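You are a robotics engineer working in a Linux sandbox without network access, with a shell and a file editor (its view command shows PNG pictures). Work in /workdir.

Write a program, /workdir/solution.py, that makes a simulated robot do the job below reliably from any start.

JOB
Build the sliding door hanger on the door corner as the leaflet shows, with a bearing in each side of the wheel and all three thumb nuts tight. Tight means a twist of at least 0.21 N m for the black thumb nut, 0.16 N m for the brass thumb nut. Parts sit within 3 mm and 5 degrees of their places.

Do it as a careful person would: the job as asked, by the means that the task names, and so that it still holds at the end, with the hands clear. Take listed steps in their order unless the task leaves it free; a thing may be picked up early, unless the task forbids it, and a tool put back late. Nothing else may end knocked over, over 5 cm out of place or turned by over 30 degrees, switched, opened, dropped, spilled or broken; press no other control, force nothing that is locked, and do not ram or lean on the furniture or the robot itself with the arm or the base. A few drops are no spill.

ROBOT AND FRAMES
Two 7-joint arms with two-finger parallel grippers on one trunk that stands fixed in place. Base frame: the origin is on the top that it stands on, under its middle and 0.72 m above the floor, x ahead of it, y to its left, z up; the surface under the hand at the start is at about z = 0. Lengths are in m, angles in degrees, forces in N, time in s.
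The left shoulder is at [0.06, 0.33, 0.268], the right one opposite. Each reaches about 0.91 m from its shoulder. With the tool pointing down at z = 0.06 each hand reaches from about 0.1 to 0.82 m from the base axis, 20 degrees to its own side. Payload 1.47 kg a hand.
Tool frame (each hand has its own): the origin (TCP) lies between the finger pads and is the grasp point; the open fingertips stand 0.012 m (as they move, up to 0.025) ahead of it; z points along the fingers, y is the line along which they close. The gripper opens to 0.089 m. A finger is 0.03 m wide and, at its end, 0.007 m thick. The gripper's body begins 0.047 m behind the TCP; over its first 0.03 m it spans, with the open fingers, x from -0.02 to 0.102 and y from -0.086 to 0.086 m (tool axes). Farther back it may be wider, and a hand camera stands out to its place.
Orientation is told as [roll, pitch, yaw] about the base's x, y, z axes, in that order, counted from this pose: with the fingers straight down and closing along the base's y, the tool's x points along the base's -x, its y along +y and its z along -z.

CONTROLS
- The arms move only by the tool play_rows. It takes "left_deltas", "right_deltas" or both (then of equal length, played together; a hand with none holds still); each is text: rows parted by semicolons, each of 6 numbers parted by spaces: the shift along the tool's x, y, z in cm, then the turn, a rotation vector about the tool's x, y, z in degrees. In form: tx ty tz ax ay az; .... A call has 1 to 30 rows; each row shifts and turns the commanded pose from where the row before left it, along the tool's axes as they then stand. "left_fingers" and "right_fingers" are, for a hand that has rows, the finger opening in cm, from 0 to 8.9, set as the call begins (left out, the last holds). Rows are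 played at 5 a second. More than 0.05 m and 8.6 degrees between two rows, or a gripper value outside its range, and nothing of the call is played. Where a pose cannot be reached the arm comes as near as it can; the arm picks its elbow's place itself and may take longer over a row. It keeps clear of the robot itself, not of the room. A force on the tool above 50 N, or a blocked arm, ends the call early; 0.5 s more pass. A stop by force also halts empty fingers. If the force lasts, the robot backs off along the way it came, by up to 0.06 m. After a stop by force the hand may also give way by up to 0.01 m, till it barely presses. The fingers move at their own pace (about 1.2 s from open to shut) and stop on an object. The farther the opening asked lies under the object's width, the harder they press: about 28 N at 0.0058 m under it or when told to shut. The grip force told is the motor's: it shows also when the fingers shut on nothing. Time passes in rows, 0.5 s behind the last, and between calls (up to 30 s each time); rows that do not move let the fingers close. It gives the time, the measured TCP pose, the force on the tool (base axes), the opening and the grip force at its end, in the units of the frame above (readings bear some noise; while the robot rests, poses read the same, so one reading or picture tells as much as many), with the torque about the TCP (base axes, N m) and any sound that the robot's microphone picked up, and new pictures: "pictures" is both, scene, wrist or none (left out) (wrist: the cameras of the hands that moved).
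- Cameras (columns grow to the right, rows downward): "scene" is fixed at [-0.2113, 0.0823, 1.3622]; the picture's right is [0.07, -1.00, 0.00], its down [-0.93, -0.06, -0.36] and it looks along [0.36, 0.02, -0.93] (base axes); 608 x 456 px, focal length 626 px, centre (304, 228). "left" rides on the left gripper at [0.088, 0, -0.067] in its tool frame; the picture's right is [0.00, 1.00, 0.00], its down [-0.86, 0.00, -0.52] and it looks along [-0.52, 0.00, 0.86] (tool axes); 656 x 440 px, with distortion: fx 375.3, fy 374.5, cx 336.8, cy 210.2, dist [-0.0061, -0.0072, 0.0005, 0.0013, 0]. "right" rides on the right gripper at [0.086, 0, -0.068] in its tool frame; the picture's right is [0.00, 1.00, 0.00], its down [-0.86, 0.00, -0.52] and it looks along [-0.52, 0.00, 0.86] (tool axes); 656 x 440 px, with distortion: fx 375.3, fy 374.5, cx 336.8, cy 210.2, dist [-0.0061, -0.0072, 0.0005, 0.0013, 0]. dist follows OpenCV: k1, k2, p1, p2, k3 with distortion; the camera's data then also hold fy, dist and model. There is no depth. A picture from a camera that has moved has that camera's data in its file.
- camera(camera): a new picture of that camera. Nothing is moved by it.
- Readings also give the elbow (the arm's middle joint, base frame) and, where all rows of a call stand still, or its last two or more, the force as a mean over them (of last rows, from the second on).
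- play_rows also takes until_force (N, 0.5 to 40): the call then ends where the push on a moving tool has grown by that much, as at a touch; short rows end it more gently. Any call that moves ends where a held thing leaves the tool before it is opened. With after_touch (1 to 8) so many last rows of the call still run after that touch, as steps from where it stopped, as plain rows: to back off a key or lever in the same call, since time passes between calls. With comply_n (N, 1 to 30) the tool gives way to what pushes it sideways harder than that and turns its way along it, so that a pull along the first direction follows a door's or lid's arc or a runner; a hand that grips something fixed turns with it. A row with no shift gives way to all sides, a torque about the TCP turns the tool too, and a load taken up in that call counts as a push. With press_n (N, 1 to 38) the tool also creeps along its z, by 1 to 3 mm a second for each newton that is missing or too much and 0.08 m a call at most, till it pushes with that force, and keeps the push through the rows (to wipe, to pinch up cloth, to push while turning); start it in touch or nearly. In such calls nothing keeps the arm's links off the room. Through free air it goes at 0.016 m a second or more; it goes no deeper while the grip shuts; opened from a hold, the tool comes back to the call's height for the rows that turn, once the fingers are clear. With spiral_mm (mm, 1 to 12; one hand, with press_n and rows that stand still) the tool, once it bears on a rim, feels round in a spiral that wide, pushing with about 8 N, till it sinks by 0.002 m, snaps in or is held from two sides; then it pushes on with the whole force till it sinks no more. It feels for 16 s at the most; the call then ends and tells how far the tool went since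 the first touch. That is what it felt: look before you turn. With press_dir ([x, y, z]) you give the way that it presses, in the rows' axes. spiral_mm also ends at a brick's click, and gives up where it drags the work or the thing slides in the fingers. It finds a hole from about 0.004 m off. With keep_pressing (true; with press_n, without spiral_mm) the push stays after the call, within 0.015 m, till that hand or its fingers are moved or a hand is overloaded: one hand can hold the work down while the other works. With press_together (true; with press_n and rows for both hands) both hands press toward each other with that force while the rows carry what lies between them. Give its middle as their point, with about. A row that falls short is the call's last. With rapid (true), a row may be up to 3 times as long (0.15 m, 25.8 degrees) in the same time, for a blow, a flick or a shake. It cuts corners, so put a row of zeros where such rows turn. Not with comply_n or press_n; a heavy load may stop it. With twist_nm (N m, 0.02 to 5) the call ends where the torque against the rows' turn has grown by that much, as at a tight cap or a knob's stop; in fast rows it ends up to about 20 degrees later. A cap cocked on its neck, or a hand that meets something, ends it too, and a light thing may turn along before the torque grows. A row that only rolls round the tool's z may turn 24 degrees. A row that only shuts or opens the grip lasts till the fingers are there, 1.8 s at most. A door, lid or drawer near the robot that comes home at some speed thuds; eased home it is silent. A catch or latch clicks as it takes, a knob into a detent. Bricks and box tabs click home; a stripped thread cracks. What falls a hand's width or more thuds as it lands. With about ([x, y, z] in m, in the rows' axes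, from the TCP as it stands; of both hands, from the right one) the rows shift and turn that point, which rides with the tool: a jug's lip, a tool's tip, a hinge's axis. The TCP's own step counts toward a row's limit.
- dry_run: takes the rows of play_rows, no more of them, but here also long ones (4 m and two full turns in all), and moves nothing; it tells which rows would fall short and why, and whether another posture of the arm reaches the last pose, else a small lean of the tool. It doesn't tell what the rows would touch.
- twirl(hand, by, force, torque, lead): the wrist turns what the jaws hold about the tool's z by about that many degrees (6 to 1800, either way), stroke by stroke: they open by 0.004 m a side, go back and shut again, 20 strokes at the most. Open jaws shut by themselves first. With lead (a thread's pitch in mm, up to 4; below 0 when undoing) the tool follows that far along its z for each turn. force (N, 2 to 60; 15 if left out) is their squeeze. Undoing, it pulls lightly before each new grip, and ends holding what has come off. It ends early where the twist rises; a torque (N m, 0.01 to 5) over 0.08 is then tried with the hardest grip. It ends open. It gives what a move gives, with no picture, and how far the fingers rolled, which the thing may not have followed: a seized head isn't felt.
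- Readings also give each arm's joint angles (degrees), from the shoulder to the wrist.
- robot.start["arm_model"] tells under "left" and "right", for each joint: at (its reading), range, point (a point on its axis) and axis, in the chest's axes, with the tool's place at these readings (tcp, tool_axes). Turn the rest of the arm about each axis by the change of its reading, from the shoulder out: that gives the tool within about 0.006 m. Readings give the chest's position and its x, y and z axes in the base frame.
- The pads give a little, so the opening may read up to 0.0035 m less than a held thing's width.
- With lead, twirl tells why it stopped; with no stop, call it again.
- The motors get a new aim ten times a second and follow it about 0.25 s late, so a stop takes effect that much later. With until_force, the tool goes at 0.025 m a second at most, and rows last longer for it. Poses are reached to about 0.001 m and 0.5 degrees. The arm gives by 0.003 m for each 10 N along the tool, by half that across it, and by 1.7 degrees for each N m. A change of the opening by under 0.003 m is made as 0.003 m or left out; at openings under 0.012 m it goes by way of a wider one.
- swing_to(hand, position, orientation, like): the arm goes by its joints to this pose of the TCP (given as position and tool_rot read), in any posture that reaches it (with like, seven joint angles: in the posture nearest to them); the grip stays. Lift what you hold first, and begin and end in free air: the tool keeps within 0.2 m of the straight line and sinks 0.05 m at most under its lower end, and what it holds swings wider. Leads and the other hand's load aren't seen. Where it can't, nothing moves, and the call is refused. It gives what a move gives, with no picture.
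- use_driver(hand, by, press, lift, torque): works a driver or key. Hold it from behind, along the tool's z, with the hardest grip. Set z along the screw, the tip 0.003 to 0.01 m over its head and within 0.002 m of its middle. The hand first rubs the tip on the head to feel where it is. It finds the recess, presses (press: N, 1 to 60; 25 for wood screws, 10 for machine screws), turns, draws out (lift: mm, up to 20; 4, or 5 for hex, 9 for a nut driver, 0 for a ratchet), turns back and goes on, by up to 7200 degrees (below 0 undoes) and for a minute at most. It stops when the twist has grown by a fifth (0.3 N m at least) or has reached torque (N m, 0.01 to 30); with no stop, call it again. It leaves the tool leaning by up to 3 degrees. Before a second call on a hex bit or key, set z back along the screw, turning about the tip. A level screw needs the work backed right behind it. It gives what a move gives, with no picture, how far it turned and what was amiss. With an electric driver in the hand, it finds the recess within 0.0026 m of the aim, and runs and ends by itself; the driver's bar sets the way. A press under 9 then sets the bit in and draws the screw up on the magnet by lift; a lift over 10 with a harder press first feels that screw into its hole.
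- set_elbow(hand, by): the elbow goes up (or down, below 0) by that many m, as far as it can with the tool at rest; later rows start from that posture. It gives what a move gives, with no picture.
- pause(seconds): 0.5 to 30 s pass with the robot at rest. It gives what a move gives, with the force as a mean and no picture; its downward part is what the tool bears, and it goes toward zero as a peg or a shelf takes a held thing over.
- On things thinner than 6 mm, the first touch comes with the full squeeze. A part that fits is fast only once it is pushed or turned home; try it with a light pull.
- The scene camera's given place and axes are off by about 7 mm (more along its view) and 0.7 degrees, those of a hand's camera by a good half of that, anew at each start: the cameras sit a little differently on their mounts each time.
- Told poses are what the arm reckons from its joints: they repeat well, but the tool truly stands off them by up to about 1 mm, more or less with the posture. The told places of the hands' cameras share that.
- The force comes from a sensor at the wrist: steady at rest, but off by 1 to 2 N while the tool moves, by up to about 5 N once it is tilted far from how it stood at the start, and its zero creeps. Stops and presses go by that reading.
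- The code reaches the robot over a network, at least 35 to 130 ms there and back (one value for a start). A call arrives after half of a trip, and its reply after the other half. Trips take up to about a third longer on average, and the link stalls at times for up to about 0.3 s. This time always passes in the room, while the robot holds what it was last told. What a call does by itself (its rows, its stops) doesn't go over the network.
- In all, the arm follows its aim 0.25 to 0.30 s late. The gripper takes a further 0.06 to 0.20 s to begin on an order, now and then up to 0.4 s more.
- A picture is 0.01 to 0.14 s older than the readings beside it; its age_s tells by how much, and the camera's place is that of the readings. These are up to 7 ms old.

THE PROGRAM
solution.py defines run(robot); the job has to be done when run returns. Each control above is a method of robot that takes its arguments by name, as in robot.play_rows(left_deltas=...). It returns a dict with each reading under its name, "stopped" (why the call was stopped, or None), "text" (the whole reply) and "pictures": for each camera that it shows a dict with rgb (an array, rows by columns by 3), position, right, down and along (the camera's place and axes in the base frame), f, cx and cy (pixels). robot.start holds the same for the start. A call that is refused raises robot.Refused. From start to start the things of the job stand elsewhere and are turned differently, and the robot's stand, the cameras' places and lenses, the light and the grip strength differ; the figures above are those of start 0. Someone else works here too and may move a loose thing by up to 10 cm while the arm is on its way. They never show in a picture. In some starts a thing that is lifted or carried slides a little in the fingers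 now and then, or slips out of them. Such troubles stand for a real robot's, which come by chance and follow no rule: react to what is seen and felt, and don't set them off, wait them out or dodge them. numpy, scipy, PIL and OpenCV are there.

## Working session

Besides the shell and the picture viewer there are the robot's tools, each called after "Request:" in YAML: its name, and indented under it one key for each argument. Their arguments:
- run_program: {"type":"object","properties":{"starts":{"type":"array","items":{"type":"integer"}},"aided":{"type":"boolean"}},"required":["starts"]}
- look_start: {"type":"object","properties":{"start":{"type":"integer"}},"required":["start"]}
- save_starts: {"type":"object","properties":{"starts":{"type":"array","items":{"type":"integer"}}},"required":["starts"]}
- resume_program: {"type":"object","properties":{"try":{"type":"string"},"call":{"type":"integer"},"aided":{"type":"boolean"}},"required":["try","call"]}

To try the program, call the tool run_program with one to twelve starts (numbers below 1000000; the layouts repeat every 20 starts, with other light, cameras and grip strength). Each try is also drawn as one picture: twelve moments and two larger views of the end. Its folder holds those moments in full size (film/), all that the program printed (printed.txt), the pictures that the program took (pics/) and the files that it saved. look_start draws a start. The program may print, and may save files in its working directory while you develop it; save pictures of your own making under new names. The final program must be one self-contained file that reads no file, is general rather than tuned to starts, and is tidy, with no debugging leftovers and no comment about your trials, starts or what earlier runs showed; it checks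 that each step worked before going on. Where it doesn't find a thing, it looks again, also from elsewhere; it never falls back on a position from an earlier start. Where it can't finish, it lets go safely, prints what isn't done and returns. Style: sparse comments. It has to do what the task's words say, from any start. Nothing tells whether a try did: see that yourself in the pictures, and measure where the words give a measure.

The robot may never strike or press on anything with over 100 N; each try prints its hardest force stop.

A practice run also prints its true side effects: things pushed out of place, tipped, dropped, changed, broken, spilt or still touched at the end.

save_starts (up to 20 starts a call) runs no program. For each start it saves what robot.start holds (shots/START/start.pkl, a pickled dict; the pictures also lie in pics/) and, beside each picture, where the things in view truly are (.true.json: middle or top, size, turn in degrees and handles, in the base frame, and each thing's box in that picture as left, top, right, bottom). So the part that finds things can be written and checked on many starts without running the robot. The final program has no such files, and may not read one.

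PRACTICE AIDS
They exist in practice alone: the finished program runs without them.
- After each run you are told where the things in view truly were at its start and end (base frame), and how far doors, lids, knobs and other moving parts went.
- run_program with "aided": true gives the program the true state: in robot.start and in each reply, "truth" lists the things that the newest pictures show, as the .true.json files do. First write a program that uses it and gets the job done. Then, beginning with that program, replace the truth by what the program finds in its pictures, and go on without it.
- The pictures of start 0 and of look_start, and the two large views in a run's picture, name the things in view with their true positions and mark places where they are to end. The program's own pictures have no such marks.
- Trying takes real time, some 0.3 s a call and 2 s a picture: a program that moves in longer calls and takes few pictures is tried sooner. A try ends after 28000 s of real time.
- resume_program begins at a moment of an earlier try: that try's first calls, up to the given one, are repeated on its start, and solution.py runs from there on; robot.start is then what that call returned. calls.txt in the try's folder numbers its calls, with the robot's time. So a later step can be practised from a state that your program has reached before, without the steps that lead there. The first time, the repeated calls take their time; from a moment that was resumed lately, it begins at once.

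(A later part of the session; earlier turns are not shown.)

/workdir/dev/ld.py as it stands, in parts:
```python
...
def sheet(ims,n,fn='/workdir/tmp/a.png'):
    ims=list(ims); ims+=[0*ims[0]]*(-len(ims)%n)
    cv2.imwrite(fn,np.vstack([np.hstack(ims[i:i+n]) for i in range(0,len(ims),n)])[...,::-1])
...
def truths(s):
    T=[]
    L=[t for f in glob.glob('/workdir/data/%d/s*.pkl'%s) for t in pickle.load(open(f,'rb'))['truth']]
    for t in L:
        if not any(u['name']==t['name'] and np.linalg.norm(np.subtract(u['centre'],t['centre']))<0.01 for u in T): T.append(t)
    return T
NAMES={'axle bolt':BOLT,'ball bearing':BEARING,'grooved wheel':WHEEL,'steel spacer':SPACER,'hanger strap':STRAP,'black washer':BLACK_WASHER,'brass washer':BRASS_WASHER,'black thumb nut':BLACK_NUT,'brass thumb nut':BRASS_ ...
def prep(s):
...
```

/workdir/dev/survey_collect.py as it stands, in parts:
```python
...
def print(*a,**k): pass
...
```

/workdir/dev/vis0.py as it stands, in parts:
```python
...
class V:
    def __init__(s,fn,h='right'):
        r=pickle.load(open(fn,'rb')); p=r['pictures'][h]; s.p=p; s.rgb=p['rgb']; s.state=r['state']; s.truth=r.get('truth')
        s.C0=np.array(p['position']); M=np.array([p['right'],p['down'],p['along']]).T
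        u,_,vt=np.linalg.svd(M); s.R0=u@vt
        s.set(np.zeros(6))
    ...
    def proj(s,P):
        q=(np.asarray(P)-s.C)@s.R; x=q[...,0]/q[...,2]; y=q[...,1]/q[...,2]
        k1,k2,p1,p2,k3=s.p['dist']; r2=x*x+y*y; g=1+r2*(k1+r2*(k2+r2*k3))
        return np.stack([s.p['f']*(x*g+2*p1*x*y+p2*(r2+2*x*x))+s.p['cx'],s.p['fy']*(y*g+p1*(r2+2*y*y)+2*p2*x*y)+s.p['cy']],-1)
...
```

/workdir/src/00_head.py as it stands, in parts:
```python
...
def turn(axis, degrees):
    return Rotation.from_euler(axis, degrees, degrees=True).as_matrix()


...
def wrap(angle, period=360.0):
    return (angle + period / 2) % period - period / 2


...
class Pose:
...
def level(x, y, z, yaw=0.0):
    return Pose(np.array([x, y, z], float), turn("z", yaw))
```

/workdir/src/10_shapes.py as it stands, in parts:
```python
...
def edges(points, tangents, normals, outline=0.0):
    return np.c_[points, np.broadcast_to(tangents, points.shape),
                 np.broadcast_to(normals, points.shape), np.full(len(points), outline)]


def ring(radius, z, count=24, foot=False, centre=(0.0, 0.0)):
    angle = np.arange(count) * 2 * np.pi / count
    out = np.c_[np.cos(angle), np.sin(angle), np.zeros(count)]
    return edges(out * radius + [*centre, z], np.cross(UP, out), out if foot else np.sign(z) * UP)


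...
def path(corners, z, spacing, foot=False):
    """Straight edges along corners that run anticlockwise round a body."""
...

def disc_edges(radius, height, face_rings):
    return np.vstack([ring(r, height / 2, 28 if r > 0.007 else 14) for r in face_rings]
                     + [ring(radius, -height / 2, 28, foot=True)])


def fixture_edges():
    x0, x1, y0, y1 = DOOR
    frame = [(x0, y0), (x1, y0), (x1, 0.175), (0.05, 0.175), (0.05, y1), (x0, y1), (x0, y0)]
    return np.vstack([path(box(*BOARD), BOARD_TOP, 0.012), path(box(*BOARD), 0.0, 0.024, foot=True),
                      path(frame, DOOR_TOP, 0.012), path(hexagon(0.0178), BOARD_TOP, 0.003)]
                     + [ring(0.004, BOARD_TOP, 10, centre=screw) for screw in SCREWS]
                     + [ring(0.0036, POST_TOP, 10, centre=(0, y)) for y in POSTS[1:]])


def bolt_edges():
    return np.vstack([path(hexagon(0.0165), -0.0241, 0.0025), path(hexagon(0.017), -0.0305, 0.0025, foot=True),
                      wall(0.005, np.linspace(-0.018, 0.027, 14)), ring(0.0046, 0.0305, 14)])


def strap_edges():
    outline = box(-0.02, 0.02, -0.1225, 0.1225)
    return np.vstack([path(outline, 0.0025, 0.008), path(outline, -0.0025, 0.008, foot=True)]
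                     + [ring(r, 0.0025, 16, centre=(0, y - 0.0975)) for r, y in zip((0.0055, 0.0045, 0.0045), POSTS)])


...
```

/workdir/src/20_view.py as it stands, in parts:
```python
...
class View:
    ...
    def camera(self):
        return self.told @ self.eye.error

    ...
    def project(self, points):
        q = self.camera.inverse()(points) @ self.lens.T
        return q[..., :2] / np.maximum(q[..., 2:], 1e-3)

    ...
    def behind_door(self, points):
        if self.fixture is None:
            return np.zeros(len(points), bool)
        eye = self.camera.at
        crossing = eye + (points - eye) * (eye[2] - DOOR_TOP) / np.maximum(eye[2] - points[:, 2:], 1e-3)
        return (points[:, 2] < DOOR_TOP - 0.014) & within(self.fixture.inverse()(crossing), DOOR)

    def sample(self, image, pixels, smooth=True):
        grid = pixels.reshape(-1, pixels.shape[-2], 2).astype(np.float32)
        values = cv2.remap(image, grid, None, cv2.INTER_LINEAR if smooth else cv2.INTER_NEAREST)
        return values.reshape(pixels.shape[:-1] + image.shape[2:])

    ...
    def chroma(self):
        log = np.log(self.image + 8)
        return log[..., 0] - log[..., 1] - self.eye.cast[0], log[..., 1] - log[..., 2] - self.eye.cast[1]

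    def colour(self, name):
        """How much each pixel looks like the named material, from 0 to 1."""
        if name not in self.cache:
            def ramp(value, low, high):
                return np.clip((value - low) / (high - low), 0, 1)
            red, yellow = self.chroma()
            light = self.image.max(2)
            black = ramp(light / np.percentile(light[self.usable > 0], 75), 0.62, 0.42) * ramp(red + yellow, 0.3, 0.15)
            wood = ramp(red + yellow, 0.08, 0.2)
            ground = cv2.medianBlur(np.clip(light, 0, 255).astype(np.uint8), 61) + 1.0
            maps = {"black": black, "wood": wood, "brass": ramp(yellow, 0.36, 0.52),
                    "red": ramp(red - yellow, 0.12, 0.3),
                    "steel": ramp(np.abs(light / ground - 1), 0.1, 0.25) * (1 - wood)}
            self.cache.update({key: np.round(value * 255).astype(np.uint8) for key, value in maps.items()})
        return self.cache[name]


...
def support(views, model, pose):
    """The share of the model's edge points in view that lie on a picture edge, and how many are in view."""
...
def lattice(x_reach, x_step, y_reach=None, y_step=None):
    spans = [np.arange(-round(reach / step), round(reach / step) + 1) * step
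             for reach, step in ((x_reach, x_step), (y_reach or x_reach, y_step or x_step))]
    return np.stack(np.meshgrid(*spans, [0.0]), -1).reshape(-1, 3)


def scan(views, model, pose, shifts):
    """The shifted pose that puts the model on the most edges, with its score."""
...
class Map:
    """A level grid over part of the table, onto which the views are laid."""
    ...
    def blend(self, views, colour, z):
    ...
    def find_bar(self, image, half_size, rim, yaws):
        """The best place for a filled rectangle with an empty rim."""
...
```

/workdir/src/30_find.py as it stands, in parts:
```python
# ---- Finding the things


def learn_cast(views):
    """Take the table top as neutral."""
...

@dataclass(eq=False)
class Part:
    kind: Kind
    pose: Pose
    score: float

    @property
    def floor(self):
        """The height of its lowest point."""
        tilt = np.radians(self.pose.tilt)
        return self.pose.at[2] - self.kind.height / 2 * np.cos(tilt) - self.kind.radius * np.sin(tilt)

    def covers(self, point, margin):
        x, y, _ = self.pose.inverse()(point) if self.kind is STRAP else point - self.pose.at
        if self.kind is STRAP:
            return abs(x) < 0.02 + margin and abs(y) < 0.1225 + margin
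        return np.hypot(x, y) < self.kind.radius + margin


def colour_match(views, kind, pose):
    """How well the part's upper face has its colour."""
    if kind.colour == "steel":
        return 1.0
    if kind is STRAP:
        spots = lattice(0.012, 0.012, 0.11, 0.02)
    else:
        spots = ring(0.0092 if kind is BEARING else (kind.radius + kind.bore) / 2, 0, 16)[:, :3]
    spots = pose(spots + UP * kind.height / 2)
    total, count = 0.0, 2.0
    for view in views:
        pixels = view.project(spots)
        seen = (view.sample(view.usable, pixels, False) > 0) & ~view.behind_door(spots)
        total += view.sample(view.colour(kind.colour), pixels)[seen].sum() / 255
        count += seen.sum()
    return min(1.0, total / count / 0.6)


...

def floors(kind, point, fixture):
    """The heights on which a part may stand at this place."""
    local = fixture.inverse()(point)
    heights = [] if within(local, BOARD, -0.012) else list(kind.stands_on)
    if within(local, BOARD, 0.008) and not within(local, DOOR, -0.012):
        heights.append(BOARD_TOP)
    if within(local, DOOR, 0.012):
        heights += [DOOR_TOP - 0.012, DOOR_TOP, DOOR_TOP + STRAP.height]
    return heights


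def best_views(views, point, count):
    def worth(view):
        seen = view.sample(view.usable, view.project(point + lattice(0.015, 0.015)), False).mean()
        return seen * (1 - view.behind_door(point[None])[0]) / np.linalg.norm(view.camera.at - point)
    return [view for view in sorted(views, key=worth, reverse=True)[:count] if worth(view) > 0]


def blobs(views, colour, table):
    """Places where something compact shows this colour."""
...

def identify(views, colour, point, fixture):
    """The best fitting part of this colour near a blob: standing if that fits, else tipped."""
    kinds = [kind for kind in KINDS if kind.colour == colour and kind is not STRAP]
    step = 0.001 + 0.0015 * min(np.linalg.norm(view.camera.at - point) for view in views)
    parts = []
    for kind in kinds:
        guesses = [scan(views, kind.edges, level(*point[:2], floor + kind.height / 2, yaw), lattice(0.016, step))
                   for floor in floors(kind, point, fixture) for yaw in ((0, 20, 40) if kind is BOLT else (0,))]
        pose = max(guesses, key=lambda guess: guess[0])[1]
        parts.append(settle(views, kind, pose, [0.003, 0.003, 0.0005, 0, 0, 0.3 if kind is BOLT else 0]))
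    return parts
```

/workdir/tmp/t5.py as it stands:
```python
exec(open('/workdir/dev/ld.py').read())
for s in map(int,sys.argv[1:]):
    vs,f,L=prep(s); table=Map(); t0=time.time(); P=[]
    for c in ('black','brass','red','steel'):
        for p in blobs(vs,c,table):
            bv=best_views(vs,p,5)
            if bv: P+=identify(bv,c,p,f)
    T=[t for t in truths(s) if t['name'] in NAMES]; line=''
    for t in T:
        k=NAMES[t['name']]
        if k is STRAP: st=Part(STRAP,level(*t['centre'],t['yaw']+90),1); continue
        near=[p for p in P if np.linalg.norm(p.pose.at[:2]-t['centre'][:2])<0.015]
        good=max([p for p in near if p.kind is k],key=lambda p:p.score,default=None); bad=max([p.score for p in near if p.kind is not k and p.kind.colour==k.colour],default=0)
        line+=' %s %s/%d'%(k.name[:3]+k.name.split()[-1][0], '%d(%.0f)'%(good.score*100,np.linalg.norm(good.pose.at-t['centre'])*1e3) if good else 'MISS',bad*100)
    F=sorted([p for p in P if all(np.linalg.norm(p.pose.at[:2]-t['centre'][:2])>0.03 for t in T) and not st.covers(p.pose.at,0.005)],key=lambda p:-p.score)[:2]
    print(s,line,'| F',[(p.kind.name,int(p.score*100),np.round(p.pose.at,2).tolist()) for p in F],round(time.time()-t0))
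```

```bash
cd /workdir; python - <<'E'
s=open('src/30_find.py').read()
a=s.index('def colour_match'); b=s.index('def floors')
s=s[:a]+'''def outline(view, kind, pose, grow):
    """Points round the part's outline as this view sees it, moved outward by grow."""
    if kind is STRAP:
        return pose(path(box(-0.02 - grow, 0.02 + grow, -0.1225 - grow, 0.1225 + grow), 0.0, 0.02)[:, :3])
    if kind is BEARING:
        return pose(ring(0.0092 if grow < 0 else 0.014, kind.height / 2)[:, :3])
    rims = pose(np.vstack([ring(kind.radius + grow, z * kind.height, 32)[:, :3] for z in (-0.5, 0.5)]))
    return rims[np.argmax(view.project(rims) @ ring(1.0, 0.0)[:, :2].T, axis=0)]


def colour_match(views, kind, pose):
    """How well the part's colour fills its outline and ends there."""
    shares = []
    for grow in (-0.002, 0.003):
        total, count = 0.0, 2.0
        for view in views:
            spots = outline(view, kind, pose, grow * (3 if kind is STRAP else 1))
            pixels = view.project(spots)
            seen = (view.sample(view.usable, pixels, False) > 0) & ~view.behind_door(spots)
            total += view.sample(view.colour("black" if kind.colour == "steel" else kind.colour), pixels)[seen].sum()
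            count += seen.sum()
        shares.append(total / 255 / count)
    inside, outside = shares
    if kind.colour == "steel":
        return min(1.0, 2 * (1 - inside))
    on_black = kind.colour == "black" and pose.at[2] > BOARD_TOP + WHEEL.height
    return min(1.0, inside / 0.8) * (1.0 if on_black else (1 - outside) ** 2)


def settle(views, kind, pose, slack, reaches=(2.5, 2, 1.5)):
    pose = fit(views, kind.edges, pose, slack, reaches)
    return Part(kind, pose, support(views, kind.edges, pose)[0] * colour_match(views, kind, pose))


'''+s[b:]
open('src/30_find.py','w').write(s)
E
cat > dev/par.sh <<'E'
#!/bin/bash
# par.sh script args... : split args over two processes
s=$1; shift; a=("$@"); n=${#a[@]}; h=$(((n+1)/2))
OMP_NUM_THREADS=1 OPENBLAS_NUM_THREADS=1 python $s ${a[@]:0:$h} > /workdir/tmp/o1.txt 2>&1 &
OMP_NUM_THREADS=1 OPENBLAS_NUM_THREADS=1 python $s ${a[@]:$h} > /workdir/tmp/o2.txt 2>&1; wait; cat /workdir/tmp/o1.txt /workdir/tmp/o2.txt
E
chmod +x dev/par.sh; sed -i "s/line+=' %s %s\/%d'%(k.name\[:3\]+k.name.split()\[-1\]\[0\], '%d(%.0f)'%(good.score\*100,np.linalg.norm(good.pose.at-t\['centre'\])\*1e3)/line+=' %s %s\/%d'%(k.name[:3]+k.name.split()[-1][0], '%d'%(good.score*100)+('(%.0f)'%wrap(good.pose.yaw-t['yaw']+90,60) if k is BOLT else '')/; s/\[:2\]$/[:1]/" tmp/t5.py; dev/par.sh tmp/t5.py $(seq 100 119)
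```

```text
100  axlb 70(4)/47 beab 75/0 beab 72/0 whew 75/0 spas 76/29 blaw 70/36 blaw 70/33 braw 54/15 blan 58/29 blan 39/32 bran 78/46 | F [('spacer', 42, [-0.07, -0.67, 0.02])] 10
101  axlb 72(1)/53 whew 66/0 blaw 73/32 blaw 67/27 braw 70/25 blan 58/29 blan 53/33 bran 45/51 beab 79/0 beab 80/0 spas 75/25 | F [('spacer', 38, [-0.02, -0.32, 0.02])] 9
102  axlb 63(1)/55 beab 82/0 beab 78/0 whew 75/0 spas 70/28 blaw 72/32 blaw 71/33 braw 76/24 blan 14/15 blan 56/28 bran 68/47 | F [('spacer', 41, [0.16, 0.16, 0.02])] 10
103  axlb 63(-1)/45 beab 48/0 whew 60/1 spas 69/32 blaw 73/39 blaw 68/39 braw 70/27 blan 66/29 blan 52/19 bran 72/58 beab 68/0 | F [('spacer', 39, [0.25, 0.72, 0.0])] 10
104  axlb 66(1)/54 beab 66/0 beab 78/0 whew 69/0 spas 79/31 blaw 61/25 blaw 67/32 braw 69/21 blan 63/37 blan 55/27 bran 42/45 | F [('spacer', 39, [0.2, 0.16, 0.02])] 10
105  axlb 67(0)/50 beab 64/0 beab 72/0 whew 63/0 spas 72/24 blaw 74/39 blaw 69/42 braw 58/18 blan 61/32 blan 60/28 bran 49/47 | F [('axle bolt', 48, [-0.05, -0.72, 0.04])] 10
106  axlb 61(2)/45 beab 74/0 whew 69/0 blaw 72/37 blaw 66/38 braw 67/18 blan 59/28 blan 63/26 bran 75/62 beab 74/0 spas 70/32 | F [('spacer', 43, [0.58, 0.09, 0.01])] 10
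107  beab 67/0 beab 66/0 whew 61/0 spas 61/28 blaw 65/33 blaw 68/38 braw 66/21 blan 62/29 blan 61/31 bran 57/51 axlb 59(1)/39 | F [('spacer', 31, [0.12, -0.33, 0.0])] 11
108  axlb 68(0)/44 beab 81/0 whew 69/0 spas 81/29 blaw 71/33 blaw 73/32 braw 70/24 blan 61/35 blan 64/44 bran 42/42 beab 78/0 | F [('spacer', 33, [0.19, 0.69, 0.01])] 10
109  axlb 72(8)/48 beab 79/0 beab 79/0 whew 66/0 spas 72/29 blaw 73/37 blaw 69/40 braw 70/20 blan 66/30 blan 61/28 bran 62/41 | F [('spacer', 42, [0.76, 0.61, 0.02])] 9
110  axlb 53(5)/44 beab 79/0 beab 72/0 whew 67/0 spas 75/32 blaw 71/39 blaw 67/40 braw 75/25 blan 59/29 blan 54/30 bran 77/50 | F [('spacer', 39, [0.71, -0.52, 0.01])] 9
111  axlb 66(0)/47 beab 81/0 beab 81/0 whew 75/0 spas 64/28 blaw 76/37 blaw 62/37 braw 68/24 blan 59/31 blan 63/32 bran 64/44 | F [('spacer', 38, [0.69, -0.51, 0.02])] 9
112  beab 77/0 whew 72/0 spas 77/30 blaw 68/31 blaw 70/36 braw 71/20 blan 59/30 blan 58/38 bran 21/34 axlb 69(1)/44 beab 77/0 | F [('spacer', 27, [0.07, 0.73, 0.02])] 10
113  axlb 68(1)/41 beab 81/0 beab 74/0 whew 71/0 spas 81/27 blaw 74/30 blaw 69/36 braw 71/21 blan 57/28 blan 53/28 bran 30/39 | F [('axle bolt', 37, [0.66, 0.48, 0.04])] 10
114  axlb 66(0)/38 beab 79/0 beab 73/0 whew 67/0 spas 79/26 blaw 67/35 blaw 64/39 braw 66/20 blan 71/42 blan 63/32 bran 27/31 | F [('spacer', 37, [0.42, 0.75, 0.01])] 10
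115  axlb 73(1)/48 beab 78/0 beab 84/0 whew 59/0 spas 82/29 blaw 70/36 blaw 70/39 braw 70/22 blan 55/46 blan 60/27 bran 50/44 | F [('spacer', 40, [0.43, 0.73, 0.02])] 10
116  axlb 68(1)/42 beab 79/0 beab 80/0 whew 71/0 spas 80/35 blaw 72/35 blaw 64/40 braw 70/18 blan 61/30 blan 63/29 bran 69/45 | F [('axle bolt', 40, [0.66, 0.13, 0.03])] 9
117  axlb 64(-2)/56 beab 66/0 beab 75/0 whew 71/0 spas 53/33 blaw 69/34 blaw 65/42 braw 71/28 blan 62/29 blan 63/26 bran 73/41 | F [('axle bolt', 42, [-0.05, -0.71, 0.04])] 10
118  axlb 66(-0)/50 beab 79/0 beab 68/0 whew 49/0 spas 67/28 blaw 74/37 blaw 65/39 braw 78/24 blan 53/34 blan 50/28 bran 52/57 | F [('axle bolt', 45, [0.65, -0.58, 0.04])] 10
119  axlb 64(1)/46 beab 79/0 beab 82/0 whew 61/3 spas 80/31 blaw 74/33 blaw 70/35 braw 69/21 blan 56/27 blan 62/30 bran 29/13 | F [('axle bolt', 37, [0.6, -0.62, 0.04])] 10
```

```bash
cd /workdir; cat > tmp/t6.py <<'E'
exec(open('/workdir/dev/ld.py').read())
ims=[]
for s,n in ((112,'brass thumb nut'),(114,'brass thumb nut'),(119,'brass thumb nut'),(100,'brass washer')):
    vs,f,L=prep(s); t=[t for t in truths(s) if t['name']==n][0]; p=np.array(t['centre']); bv=best_views(vs,p,5)
    part=settle(bv,NAMES[n],level(*p),[.003,.003,.0005,0,0,0])
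    for v in (bv+bv)[:4]:
        uv=v.project(p); r=32; M=np.array([[r/110,0,uv[0]-r],[0,r/110,uv[1]-r]])
        red,yel=v.chroma()
        for im in (np.clip(v.image,0,255).astype(np.uint8),cv2.applyColorMap(np.clip(yel*200,0,255).astype(np.uint8),cv2.COLORMAP_JET)[...,::-1].copy()):
            c=cv2.warpAffine(im,M,(220,220),flags=cv2.INTER_CUBIC|cv2.WARP_INVERSE_MAP)
            for g in (-.002,.003):
                for q in (v.project(outline(v,part.kind,part.pose,g))-uv+r)*110/r: cv2.circle(c,(int(q[0]),int(q[1])),1,(255,255,255),-1)
            ims.append(c)
sheet(ims,8)
E
python tmp/t6.py
```

```text
(no output)
```

View /workdir/tmp/a.png

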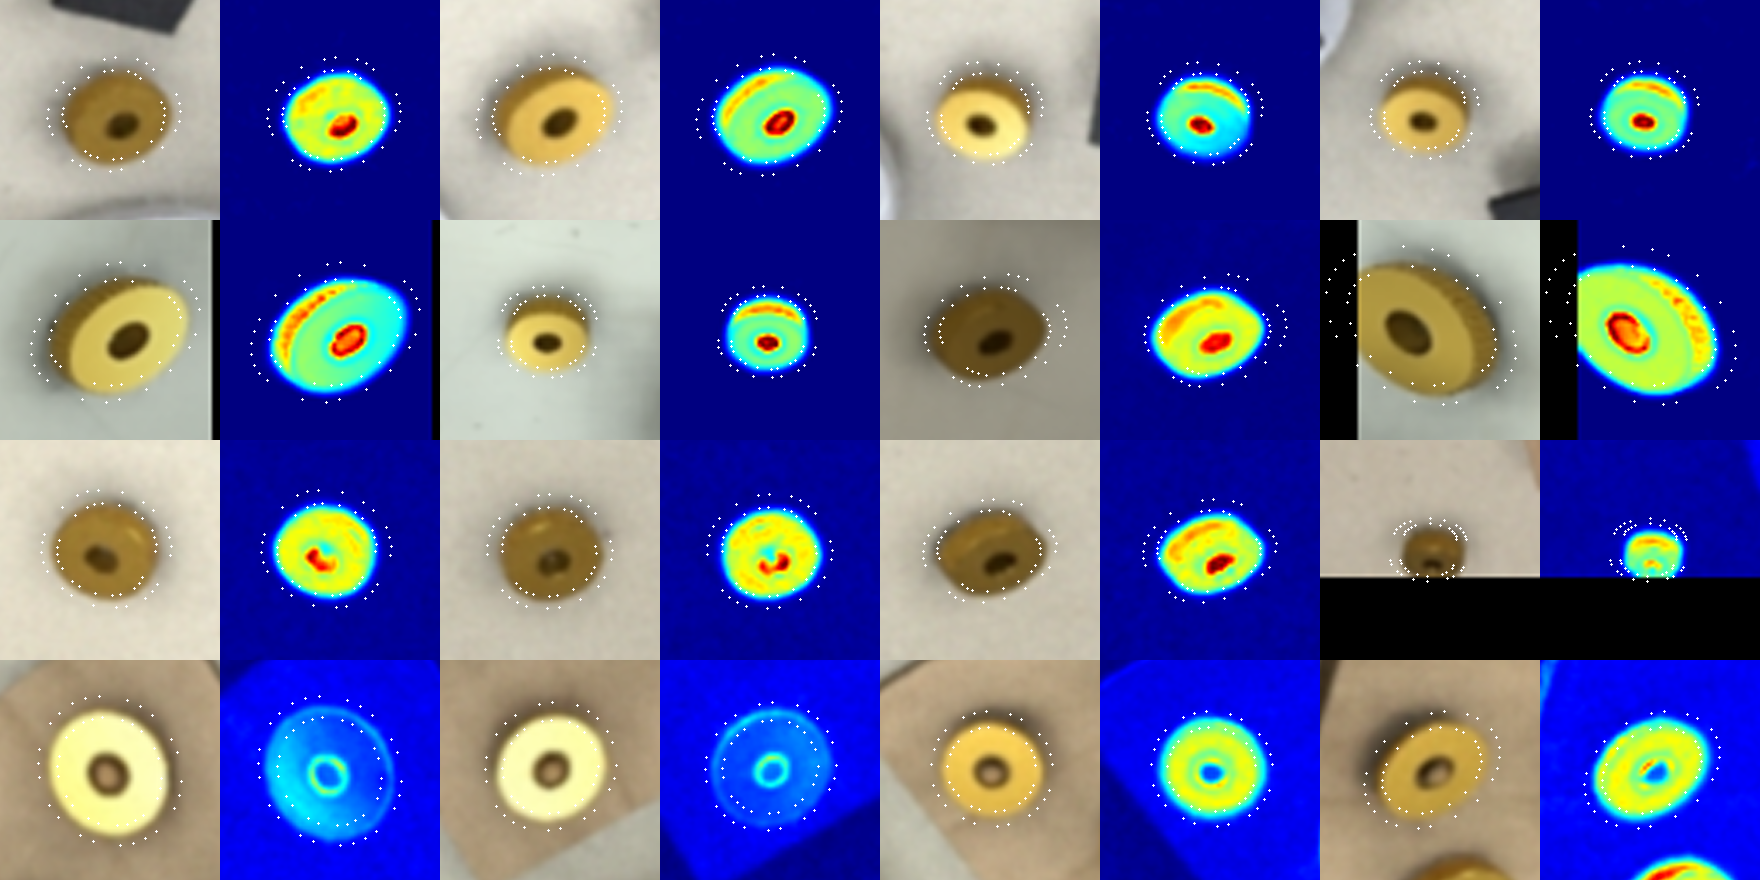

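```bash
cd /workdir; cat > tmp/m7.py <<'E'
import sys; sys.path.insert(0,'dev')
from vis0 import *
ims=[]
for f in sorted(glob.glob('runs/008_start0/*.pkl')):
    r=pickle.load(open(f,'rb')); h=list(r['pictures'])[0]; v=V(f,h)
    for t in v.truth:
        if 'thumb nut' in t['name']:
            c=np.array(t['centre']); uv=v.proj(c); d=c-v.C; ang=np.degrees(np.arctan2(np.hypot(*d[:2]),-d[2]))
            if 40<uv[0]<616 and 40<uv[1]<400 and ang>38 and np.linalg.norm(d)<0.27:
                r_=0.028*375/np.linalg.norm(d); M=np.array([[r_/150,0,uv[0]-r_],[0,r_/150,uv[1]-r_]])
                im=cv2.warpAffine(v.rgb,M,(300,300),flags=cv2.INTER_CUBIC|cv2.WARP_INVERSE_MAP); im=(255*(im/255.)**0.6).astype(np.uint8)
                cv2.putText(im,'%d'%ang,(5,20),0,0.7,(255,0,0),2); ims.append(im)
ims=ims[:18]; ims+=[0*ims[0]]*(-len(ims)%6)
cv2.imwrite('tmp/a.png',np.vstack([np.hstack(ims[i:i+6]) for i in range(0,len(ims),6)])[...,::-1])
E
python tmp/m7.py
```

```text
(no output)
```

View /workdir/tmp/a.png

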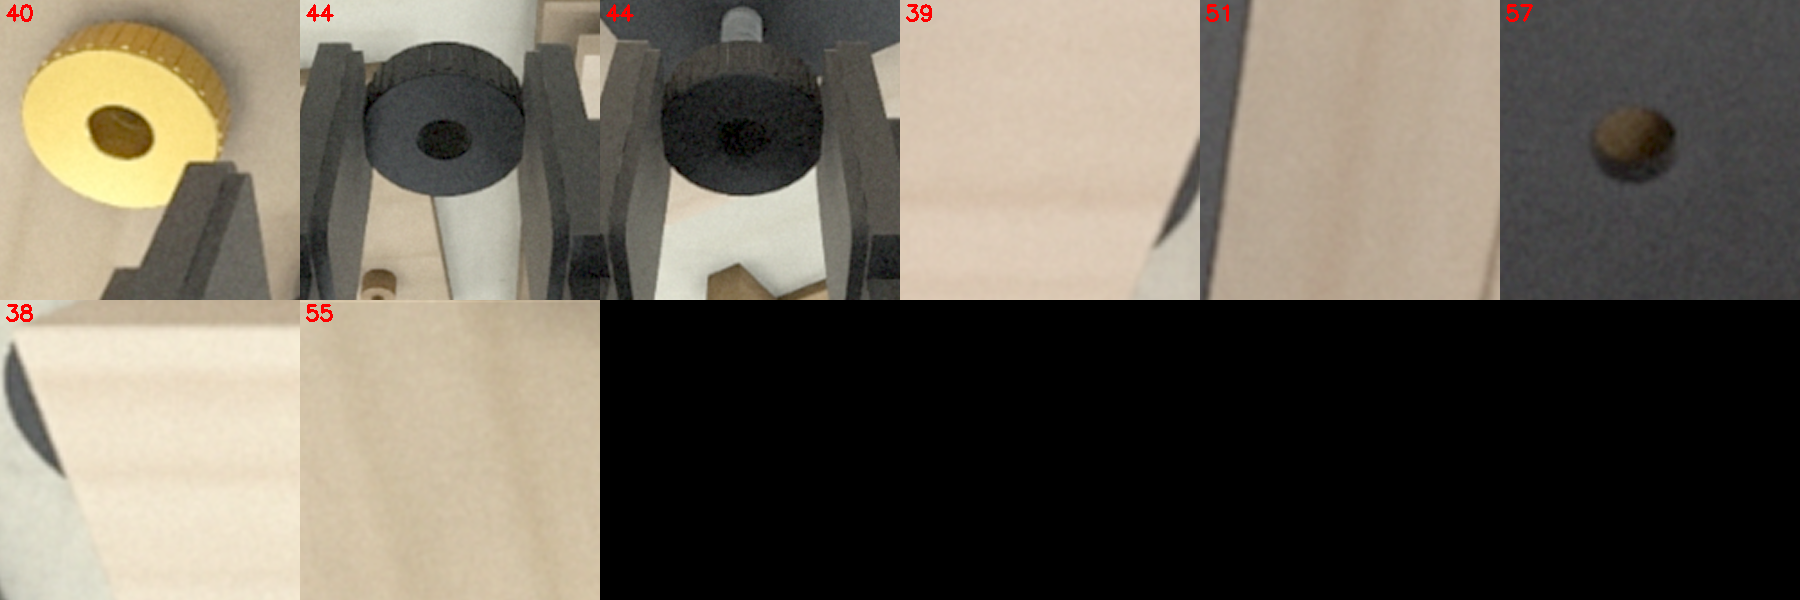

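```bash
cd /workdir; cat > tmp/t7.py <<'E'
exec(open('/workdir/dev/ld.py').read())
import dataclasses
for n in ('black thumb nut','brass thumb nut','steel spacer','grooved wheel','ball bearing'):
  k=NAMES[n]; tot={}
  for s in (101,105,109,113):
    vs,f,L=prep(s)
    for t in truths(s):
      if t['name']==n:
        p=np.array(t['centre']); bv=best_views(vs,p,6); top=k.edges[k.edges[:,2]>0]
        pose=fit(bv,top,level(*p),[.003,.003,.001,0,0,0],(3,2,1.5))
        for dr in (-0.001,0):
          for d in np.arange(k.height-0.007,k.height+0.0015,0.001):
            tot.setdefault(dr,{}).setdefault(round(d*1e3),[]).append(support(bv,ring(k.radius+dr,k.height/2-d,40,foot=True),pose)[0])
  for dr in tot: print(n,dr,{d:int(100*np.mean(x)) for d,x in tot[dr].items()})
vs,f,L=prep(102); t=[t for t in truths(102) if t['tilt']>10][0]; print(t); p=np.array(t['centre']); ims=[]
for v in best_views(vs,p,6):
    uv=v.project(p); r=25; M=np.array([[r/150,0,uv[0]-r],[0,r/150,uv[1]-r]])
    ims.append((255*(np.clip(cv2.warpAffine(v.image,M,(300,300),flags=cv2.INTER_CUBIC|cv2.WARP_INVERSE_MAP),0,255)/255)**0.55).astype(np.uint8))
sheet(ims,6)
E
python tmp/t7.py
```

```text
black thumb nut -0.001 {5: 10, 6: 13, 7: 25, 8: 47, 9: 68, 10: 70, 11: 56, 12: 40, 13: 29}
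black thumb nut 0 {5: 34, 6: 51, 7: 72, 8: 80, 9: 65, 10: 41, 11: 24, 12: 16, 13: 14}
brass thumb nut -0.001 {5: 23, 6: 17, 7: 18, 8: 25, 9: 39, 10: 49, 11: 48, 12: 48, 13: 49}
brass thumb nut 0 {5: 19, 6: 29, 7: 45, 8: 59, 9: 60, 10: 52, 11: 46, 12: 45, 13: 43}
steel spacer -0.001 {3: 49, 4: 29, 5: 16, 6: 11, 7: 12, 8: 22, 9: 41, 10: 64, 11: 74}
steel spacer 0 {3: 19, 4: 17, 5: 23, 6: 33, 7: 52, 8: 75, 9: 86, 10: 72, 11: 46}
grooved wheel -0.001 {15: 20, 16: 25, 17: 22, 18: 17, 19: 23, 20: 40, 21: 60, 22: 68, 23: 61}
grooved wheel 0 {15: 40, 16: 36, 17: 37, 18: 50, 19: 69, 20: 80, 21: 72, 22: 52, 23: 33}
ball bearing -0.001 {1: 55, 2: 66, 3: 63, 4: 47, 5: 33, 6: 29, 7: 37, 8: 53, 9: 63}
ball bearing 0 {1: 53, 2: 39, 3: 26, 4: 22, 5: 32, 6: 52, 7: 71, 8: 71, 9: 56}
{'name': 'black thumb nut', 'centre': [0.431, 0.517, 0.012], 'size': [0.028, 0.028, 0.012], 'yaw': 35.0, 'tilt': 44, 'foot_top_z': [-0.006, 0.029]}
```

View /workdir/tmp/a.png

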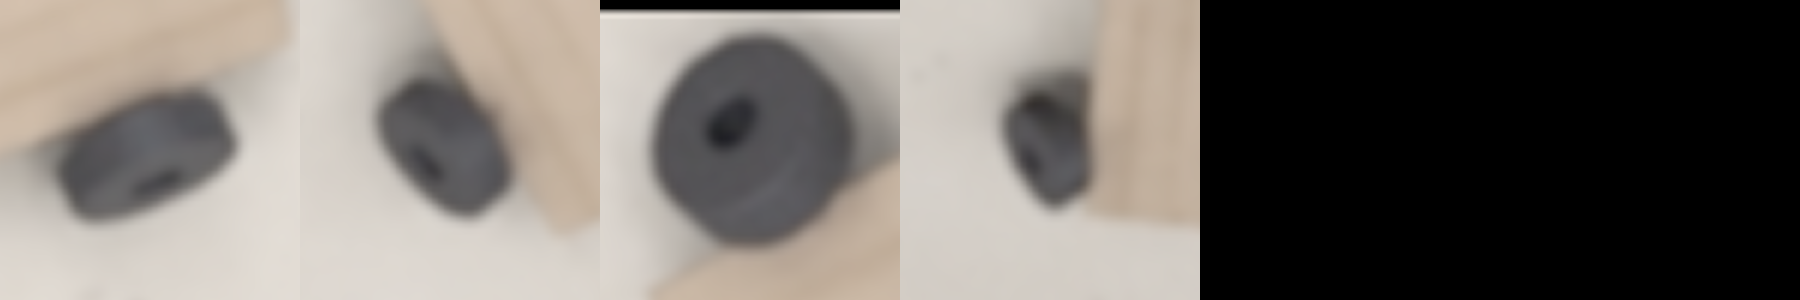

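```bash
cd /workdir; python - <<'E'
s=open('src/10_shapes.py').read()
a=s.index('def disc_edges'); b=s.index('def fixture_edges')
s=s[:a]+s[b:]
a=s.index('@dataclass(eq=False)')
s=s[:a]+'''@dataclass(eq=False)
class Kind:
    """A sort of part; its frame lies in its middle, with z along its bore or shank."""
    name: str
    colour: str
    radius: float
    height: float
    rim: float
    edges: np.ndarray
    stands_on: tuple = (0.0, TRAY_TOP)


def disc(name, colour, radius, height, rim, face_rings, **more):
    """A round part whose full width reaches down from its top by rim."""
    rows = [ring(r, height / 2, 28 if r > 0.007 else 14) for r in face_rings]
    return Kind(name, colour, radius, height, rim, np.vstack(rows + [ring(radius, height / 2 - rim, 28, True)]), **more)


ON_PEGS = (PEG_SEAT, 0.0, TRAY_TOP)
BOLT = Kind("axle bolt", "steel", 0.005, 0.061, 0.061, bolt_edges())
BEARING = disc("bearing", "red", 0.013, 0.008, 0.0073, (0.0125, 0.0106, 0.0077, 0.0055))
WHEEL = disc("wheel", "black", 0.029, 0.022, 0.0205, (0.0283, 0.0133))
SPACER = disc("spacer", "steel", 0.009, 0.010, 0.009, (0.0086, 0.0056))
STRAP = Kind("strap", "black", 0.020, 0.005, 0.005, strap_edges(), (REST_TOP, 0.0))
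BLACK_WASHER = disc("black washer", "black", 0.013, 0.003, 0.003, (0.013, 0.0045), stands_on=ON_PEGS)
BRASS_WASHER = disc("brass washer", "brass", 0.015, 0.003, 0.003, (0.015, 0.0055), stands_on=ON_PEGS)
BLACK_NUT = disc("black thumb nut", "black", 0.014, 0.012, 0.008, (0.014, 0.0045))
BRASS_NUT = disc("brass thumb nut", "brass", 0.016, 0.012, 0.008, (0.016, 0.0055))
KINDS = (BOLT, BEARING, WHEEL, SPACER, STRAP, BLACK_WASHER, BRASS_WASHER, BLACK_NUT, BRASS_NUT)
FIXTURE_EDGES = fixture_edges()


'''
s=s.replace("out if foot else np.sign(z) * UP","out if foot else UP")
open('src/10_shapes.py','w').write(s)
s=open('src/20_view.py').read()
s=s.replace('''"brass": ramp(yellow, 0.36, 0.52),''','''"brass": ramp(yellow + 0.22 * (self.image[..., 1] > 240), 0.36, 0.52),''')
open('src/20_view.py','w').write(s)
s=open('src/30_find.py').read()
s=s.replace('''z * kind.height, 32)[:, :3] for z in (-0.5, 0.5)]))''','''kind.height / 2 - z, 32)[:, :3] for z in (0, kind.rim)]))''')
a=s.index('def identify')
s=s[:a]+'''def standing(views, kind, point, fixture):
    step = 0.0006 + 0.003 * min(np.linalg.norm(view.camera.at - point) for view in views)
    guesses = [scan(views, kind.edges, level(*point[:2], floor + kind.height / 2, yaw), lattice(0.016, step))
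               for floor in floors(kind, point, fixture) for yaw in ((0, 20, 40) if kind is BOLT else (0,))]
    pose = max(guesses, key=lambda guess: guess[0])[1]
    return settle(views, kind, pose, [0.003, 0.003, 0.0005, 0, 0, 0.3 if kind is BOLT else 0])


def tipped(views, kind, point, fixture):
    guesses = []
    for floor in {min(floors(kind, point, fixture)), max(floors(kind, point, fixture))}:
        for tilt in (86,) if kind is BOLT else (15, 30, 45, 65, 90):
            rise = 0.007 if kind is BOLT else (kind.radius * np.sin(np.radians(tilt))
                                               + (kind.rim - kind.height / 2) * np.cos(np.radians(tilt)))
            for heading in range(0, 360, 6 if kind is BOLT else 24):
                pose = Pose(np.r_[point[:2], floor + max(rise, kind.height / 2 * (kind is not BOLT))],
                            turn("yz", (tilt, heading)))
                guesses.append(scan(views, kind.edges, pose, lattice(0.03 if kind is BOLT else 0.012, 0.002)))
    guesses.sort(key=lambda guess: -guess[0])
    parts = [settle(views, kind, pose, [0.003] * 3 + [0.2] * 3, (4, 3, 2.5, 2, 1.5)) for _, pose in guesses[:4]]
    return max(parts, key=lambda part: part.score)


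def find_strap(views, table):
    parts = []
    for floor in (REST_TOP, DOOR_TOP):
        _, middle = table.find_bar(table.blend(views, "black", floor + 0.003), (0.02, 0.1225), 0.012, range(0, 180, 3))
        near = best_views(views, middle.at + UP * floor, 6)
        for flip in (0, 180) if near else ():
            pose = middle @ level(0, 0, floor + STRAP.height / 2, flip)
            part = settle(near, STRAP, pose, [0.005, 0.005, 0.005, 0.05, 0.05, 0.1], (9, 7, 5, 3, 2, 1.5))
            middle_hole = support(near, STRAP.edges[-32:-16], part.pose)[0]
            parts.append(Part(STRAP, part.pose, part.score * (0.8 + 0.2 * middle_hole)))
    return sorted(parts, key=lambda part: -part.score)[:1]


def find_parts(views, table, fixture, wanted=KINDS, also_tipped=False):
    """All parts that look like the wanted kinds, the surest first."""
    parts = find_strap(views, table) if STRAP in wanted else []
    for colour in {kind.colour for kind in wanted if kind is not STRAP}:
        for point in blobs(views, colour, table):
            near = best_views(views, point, 5)
            kinds = [kind for kind in KINDS if kind.colour == colour and kind is not STRAP and near]
            found = [standing(near, kind, point, fixture) for kind in kinds]
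            if also_tipped and all(part.score < SURE for part in found):
                found += [tipped(near, kind, point, fixture) for kind in kinds if kind in wanted]
            parts += found
    kept = []
    for part in sorted(parts, key=lambda part: -part.score):
        if part.score > DOUBTFUL and not any(other.covers(part.pose.at, 0.004) for other in kept):
            kept.append(part)
    return kept


'''
s=s.replace("# ---- Finding the things\n","# ---- Finding the things\n\nSURE, DOUBTFUL = 0.55, 0.33\n")
open('src/30_find.py','w').write(s)
E
cat > tmp/t5.py <<'E'
exec(open('/workdir/dev/ld.py').read())
for s in map(int,sys.argv[1:]):
    vs,f,L=prep(s); t0=time.time(); P=find_parts(vs,Map(),f)
    if s==102: P=find_parts(vs,Map(),f,(BLACK_NUT,),True); print([(p.kind.name,p.pose.at,p.pose.axes[:,2],round(p.pose.tilt),round(p.score,2)) for p in P]); print(time.time()-t0); continue
    T=[t for t in truths(s) if t['name'] in NAMES]; line=''
    for t in sorted(T,key=lambda t:t['name']):
        k=NAMES[t['name']]
        near=[p for p in P if np.linalg.norm(p.pose.at-t['centre'])<0.005 and p.kind is k]
        line+=' %s %s'%(k.name[:3]+k.name.split()[-1][0], '%d'%(near[0].score*100)+('(%.1f)'%wrap(near[0].pose.yaw-t['yaw']-90,60 if k is BOLT else 360) if k in(BOLT,STRAP) else '') if near else 'MISS')
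        if near: P.remove(near[0])
    print(s,line,'| F',[(p.kind.name,int(p.score*100),np.round(p.pose.at,2).tolist()) for p in P[:1]],len(P),round(time.time()-t0))
E
dev/par.sh tmp/t5.py $(seq 100 119)
```

```text
100  axlb 70(3.6) beab 75 beab 73 blan 69 blan 43 blaw 70 blaw 70 bran 75 braw 70 whew 81 strs 63(0.3) spas 78 | F [('axle bolt', 40, [-0.07, -0.68, 0.04])] 3 12
101  axlb 72(-4.6) beab 79 beab 80 blan 71 blan 68 blaw 73 blaw 67 bran 68 braw 70 whew 70 strs 46(-0.4) spas 76 | F [('axle bolt', 35, [-0.04, -0.35, 0.04])] 1 11
[('wheel', array([ 0.05, -0.17,  0.01]), array([0., 0., 1.]), 0, np.float64(0.84)), ('black washer', array([0.31, 0.52, 0.02]), array([0., 0., 1.]), 0, np.float64(0.73)), ('black washer', array([0.3 , 0.46, 0.02]), array([0., 0., 1.]), 0, np.float64(0.72)), ('black thumb nut', array([0.14, 0.46, 0.01]), array([0., 0., 1.]), 0, np.float64(0.7)), ('black thumb nut', array([0.43, 0.52, 0.01]), array([ 0.69, -0.01,  0.73]), 43, np.float64(0.44))]
28.117077827453613
103  axlb 63(-1.3) beab MISS beab 69 blan 82 blan 54 blaw 73 blaw 68 bran 82 braw 71 whew 65 strs 38(-0.3) spas 71 | F [('spacer', 59, [0.14, -0.01, 0.0])] 4 12
104  axlb 66(0.5) beab 67 beab 78 blan 73 blan 67 blaw 61 blaw 66 bran 77 braw 69 whew 72 strs 57(-0.1) spas 80 | F [('spacer', 40, [0.2, 0.16, 0.02])] 4 11
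105  axlb 67(0.2) beab 65 beab 72 blan 75 blan 63 blaw 74 blaw 70 bran 74 braw 76 whew 69 strs 51(-0.1) spas 74 | F [('axle bolt', 47, [-0.05, -0.72, 0.04])] 6 11
106  axlb 61(2.0) beab 74 beab 74 blan 73 blan 76 blaw 72 blaw 66 bran 78 braw 67 whew 69 strs 44(-0.2) spas 71 | F [('axle bolt', 44, [0.7, 0.08, 0.03])] 7 11
107  axlb 59(0.6) beab 68 beab 67 blan 71 blan 73 blaw 65 blaw 68 bran 80 braw 66 whew 62 strs 62(0.4) spas 63 | F [] 0 12
108  axlb 68(0.2) beab 80 beab 78 blan 77 blan 73 blaw 70 blaw 73 bran 77 braw 69 whew 74 strs 45(0.4) spas 83 | F [] 0 11
109  axlb 72(7.7) beab 80 beab 79 blan 79 blan 74 blaw 73 blaw 69 bran 75 braw 72 whew 65 strs 57(-0.4) spas 76 | F [('spacer', 43, [0.76, 0.61, 0.02])] 8 11
110  axlb 54(3.8) beab 79 beab 73 blan 71 blan 67 blaw 71 blaw 67 bran 79 braw 75 whew 67 strs 52(0.5) spas 78 | F [('spacer', 42, [0.71, -0.52, 0.0])] 1 11
111  axlb 66(0.3) beab 82 beab 82 blan 72 blan 73 blaw 76 blaw 62 bran 74 braw 68 whew 78 strs 51(0.1) spas 70 | F [('spacer', 37, [0.69, -0.51, 0.02])] 1 11
112  axlb 69(1.2) beab 77 beab 77 blan 74 blan 69 blaw 68 blaw 70 bran 62 braw 71 whew 74 strs MISS spas 78 | F [('spacer', 34, [0.62, 0.56, 0.0])] 1 12
113  axlb 69(0.7) beab 81 beab 74 blan 72 blan 65 blaw 74 blaw 69 bran 67 braw 71 whew 75 strs 44(0.4) spas 82 | F [('spacer', 39, [0.64, -0.43, 0.01])] 4 11
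114  axlb 65(0.1) beab 79 beab 74 blan 78 blan 78 blaw 67 blaw 64 bran 55 braw 66 whew 73 strs MISS spas 81 | F [('spacer', 36, [0.42, 0.75, 0.0])] 2 11
115  axlb 73(1.1) beab 78 beab 84 blan 78 blan 73 blaw 70 blaw 70 bran 84 braw 70 whew 58 strs 41(0.3) spas 83 | F [('spacer', 39, [0.18, 0.1, 0.02])] 7 11
116  axlb 67(0.5) beab 80 beab 81 blan 79 blan 79 blaw 72 blaw 64 bran 79 braw 70 whew 72 strs 46(0.5) spas 81 | F [('spacer', 38, [0.64, -0.56, 0.02])] 1 11
117  axlb 63(-1.3) beab 69 beab 75 blan 73 blan 74 blaw 69 blaw 66 bran 79 braw 71 whew 75 strs 70(0.2) spas 54 | F [('axle bolt', 41, [-0.05, -0.71, 0.04])] 3 11
118  axlb 66(-0.2) beab 79 beab 69 blan 60 blan 59 blaw 74 blaw 65 bran 65 braw 78 whew 46 strs 45(-0.1) spas 70 | F [('axle bolt', 42, [0.65, -0.59, 0.04])] 2 11
119  axlb 64(0.6) beab 79 beab 81 blan 69 blan 66 blaw 74 blaw 70 bran 55 braw 69 whew 69 strs 48(0.4) spas 81 | F [('axle bolt', 39, [0.6, -0.62, 0.04])] 3 12
```

```bash
cd /workdir; df -h . | tail -1; ls runs/008_start0 | head -5; ls runs/008_start0/pics | head -4; cat $(ls runs/008_start0/pics/*.json | head -1) | head -c 700; echo; head -c 600 runs/008_start0/calls.txt; grep -h -i "twirl\|rolled\|TXT" runs/009_start0/printed.txt | cut -c1-420 | tail -8
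```

```text
/dev/vda        252G  2.2G   79G   3% /
bw_done.pkl
bw_held.pkl
bw_over.pkl
bw_pre.pkl
calls.txt
115_right.json
115_right.png
120_right.json
120_right.png
{"position": [0.4422, 0.0988, 0.1974], "right": [0.8656, -0.5006, -0.0021], "down": [-0.4279, -0.7419, 0.5161], "along": [-0.2599, -0.4459, -0.8565], "f": 375.3, "cx": 336.8, "cy": 210.2, "fy": 374.5, "dist": [-0.0061, -0.0072, 0.0005, 0.0013, 0], "model": "radial", "age_s": 0.025}
1 3.4 s play_rows
2 4.6 s play_rows
3 4.7 s camera
4 6.8 s play_rows
5 8.0 s play_rows
6 8.1 s camera
7 8.1 s camera
8 9.5 s play_rows
9 11.1 s play_rows
10 12.5 s play_rows
11 12.6 s camera
12 15.3 s swing_to
13 16.5 s play_rows
14 16.6 s camera
15 19.9 s play_rows
16 20.0 s camera
17 20.0 s camera
18 21.4 s play_rows
19 22.4 s play_rows
20 22.5 s camera
21 22.5 s camera
22 24.1 s play_rows
23 25.3 s play_rows
24 25.4 s camera
25 26.4 s play_rows
26 27.6 s play_rows
27 27.6 s camera
28 27.7 s camera
29 29.1 s play_rows
30 31.4 s play_rows
31 33.3 s play_rows
32 33.3 s camera
33 34.7 s play_ro   TXT ['fingers rolled: 720.0', 'strokes: 6']
dict_keys(['stopped', 'text', 'clock', 'left_position', 'left_tool_rot', 'left_force', 'left_mean force', 'left_torque', 'left_opening', 'left_finger_force', 'left_joint angles', 'left_elbow', 'right_position', 'right_tool_rot', 'right_force', 'right_mean force', 'right_torque', 'right_opening', 'right_finger_force', 'right_joint angles', 'right_elbow', 'chest position', 'chest axes', 'fingers rolled', 'strokes', 'tr
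twirl {'by': 1800, 'lead': 1.25, 'torque': 0.3} stopped: None real 77
   TXT ['fingers rolled: 1040.0', 'strokes: 7']
twirl {'by': 1800, 'lead': 1.25, 'torque': 0.3} stopped: None real 62
   TXT ['fingers rolled: 900.0', 'strokes: 6']
twirl {'by': 1800, 'lead': 1.25, 'torque': 0.3} stopped: the twist at the wrist rose to the torque asked for real 62
   TXT ['fingers rolled: 362.0', 'strokes: 6', 'stopped: the twist at the wrist rose to the torque asked for']
```

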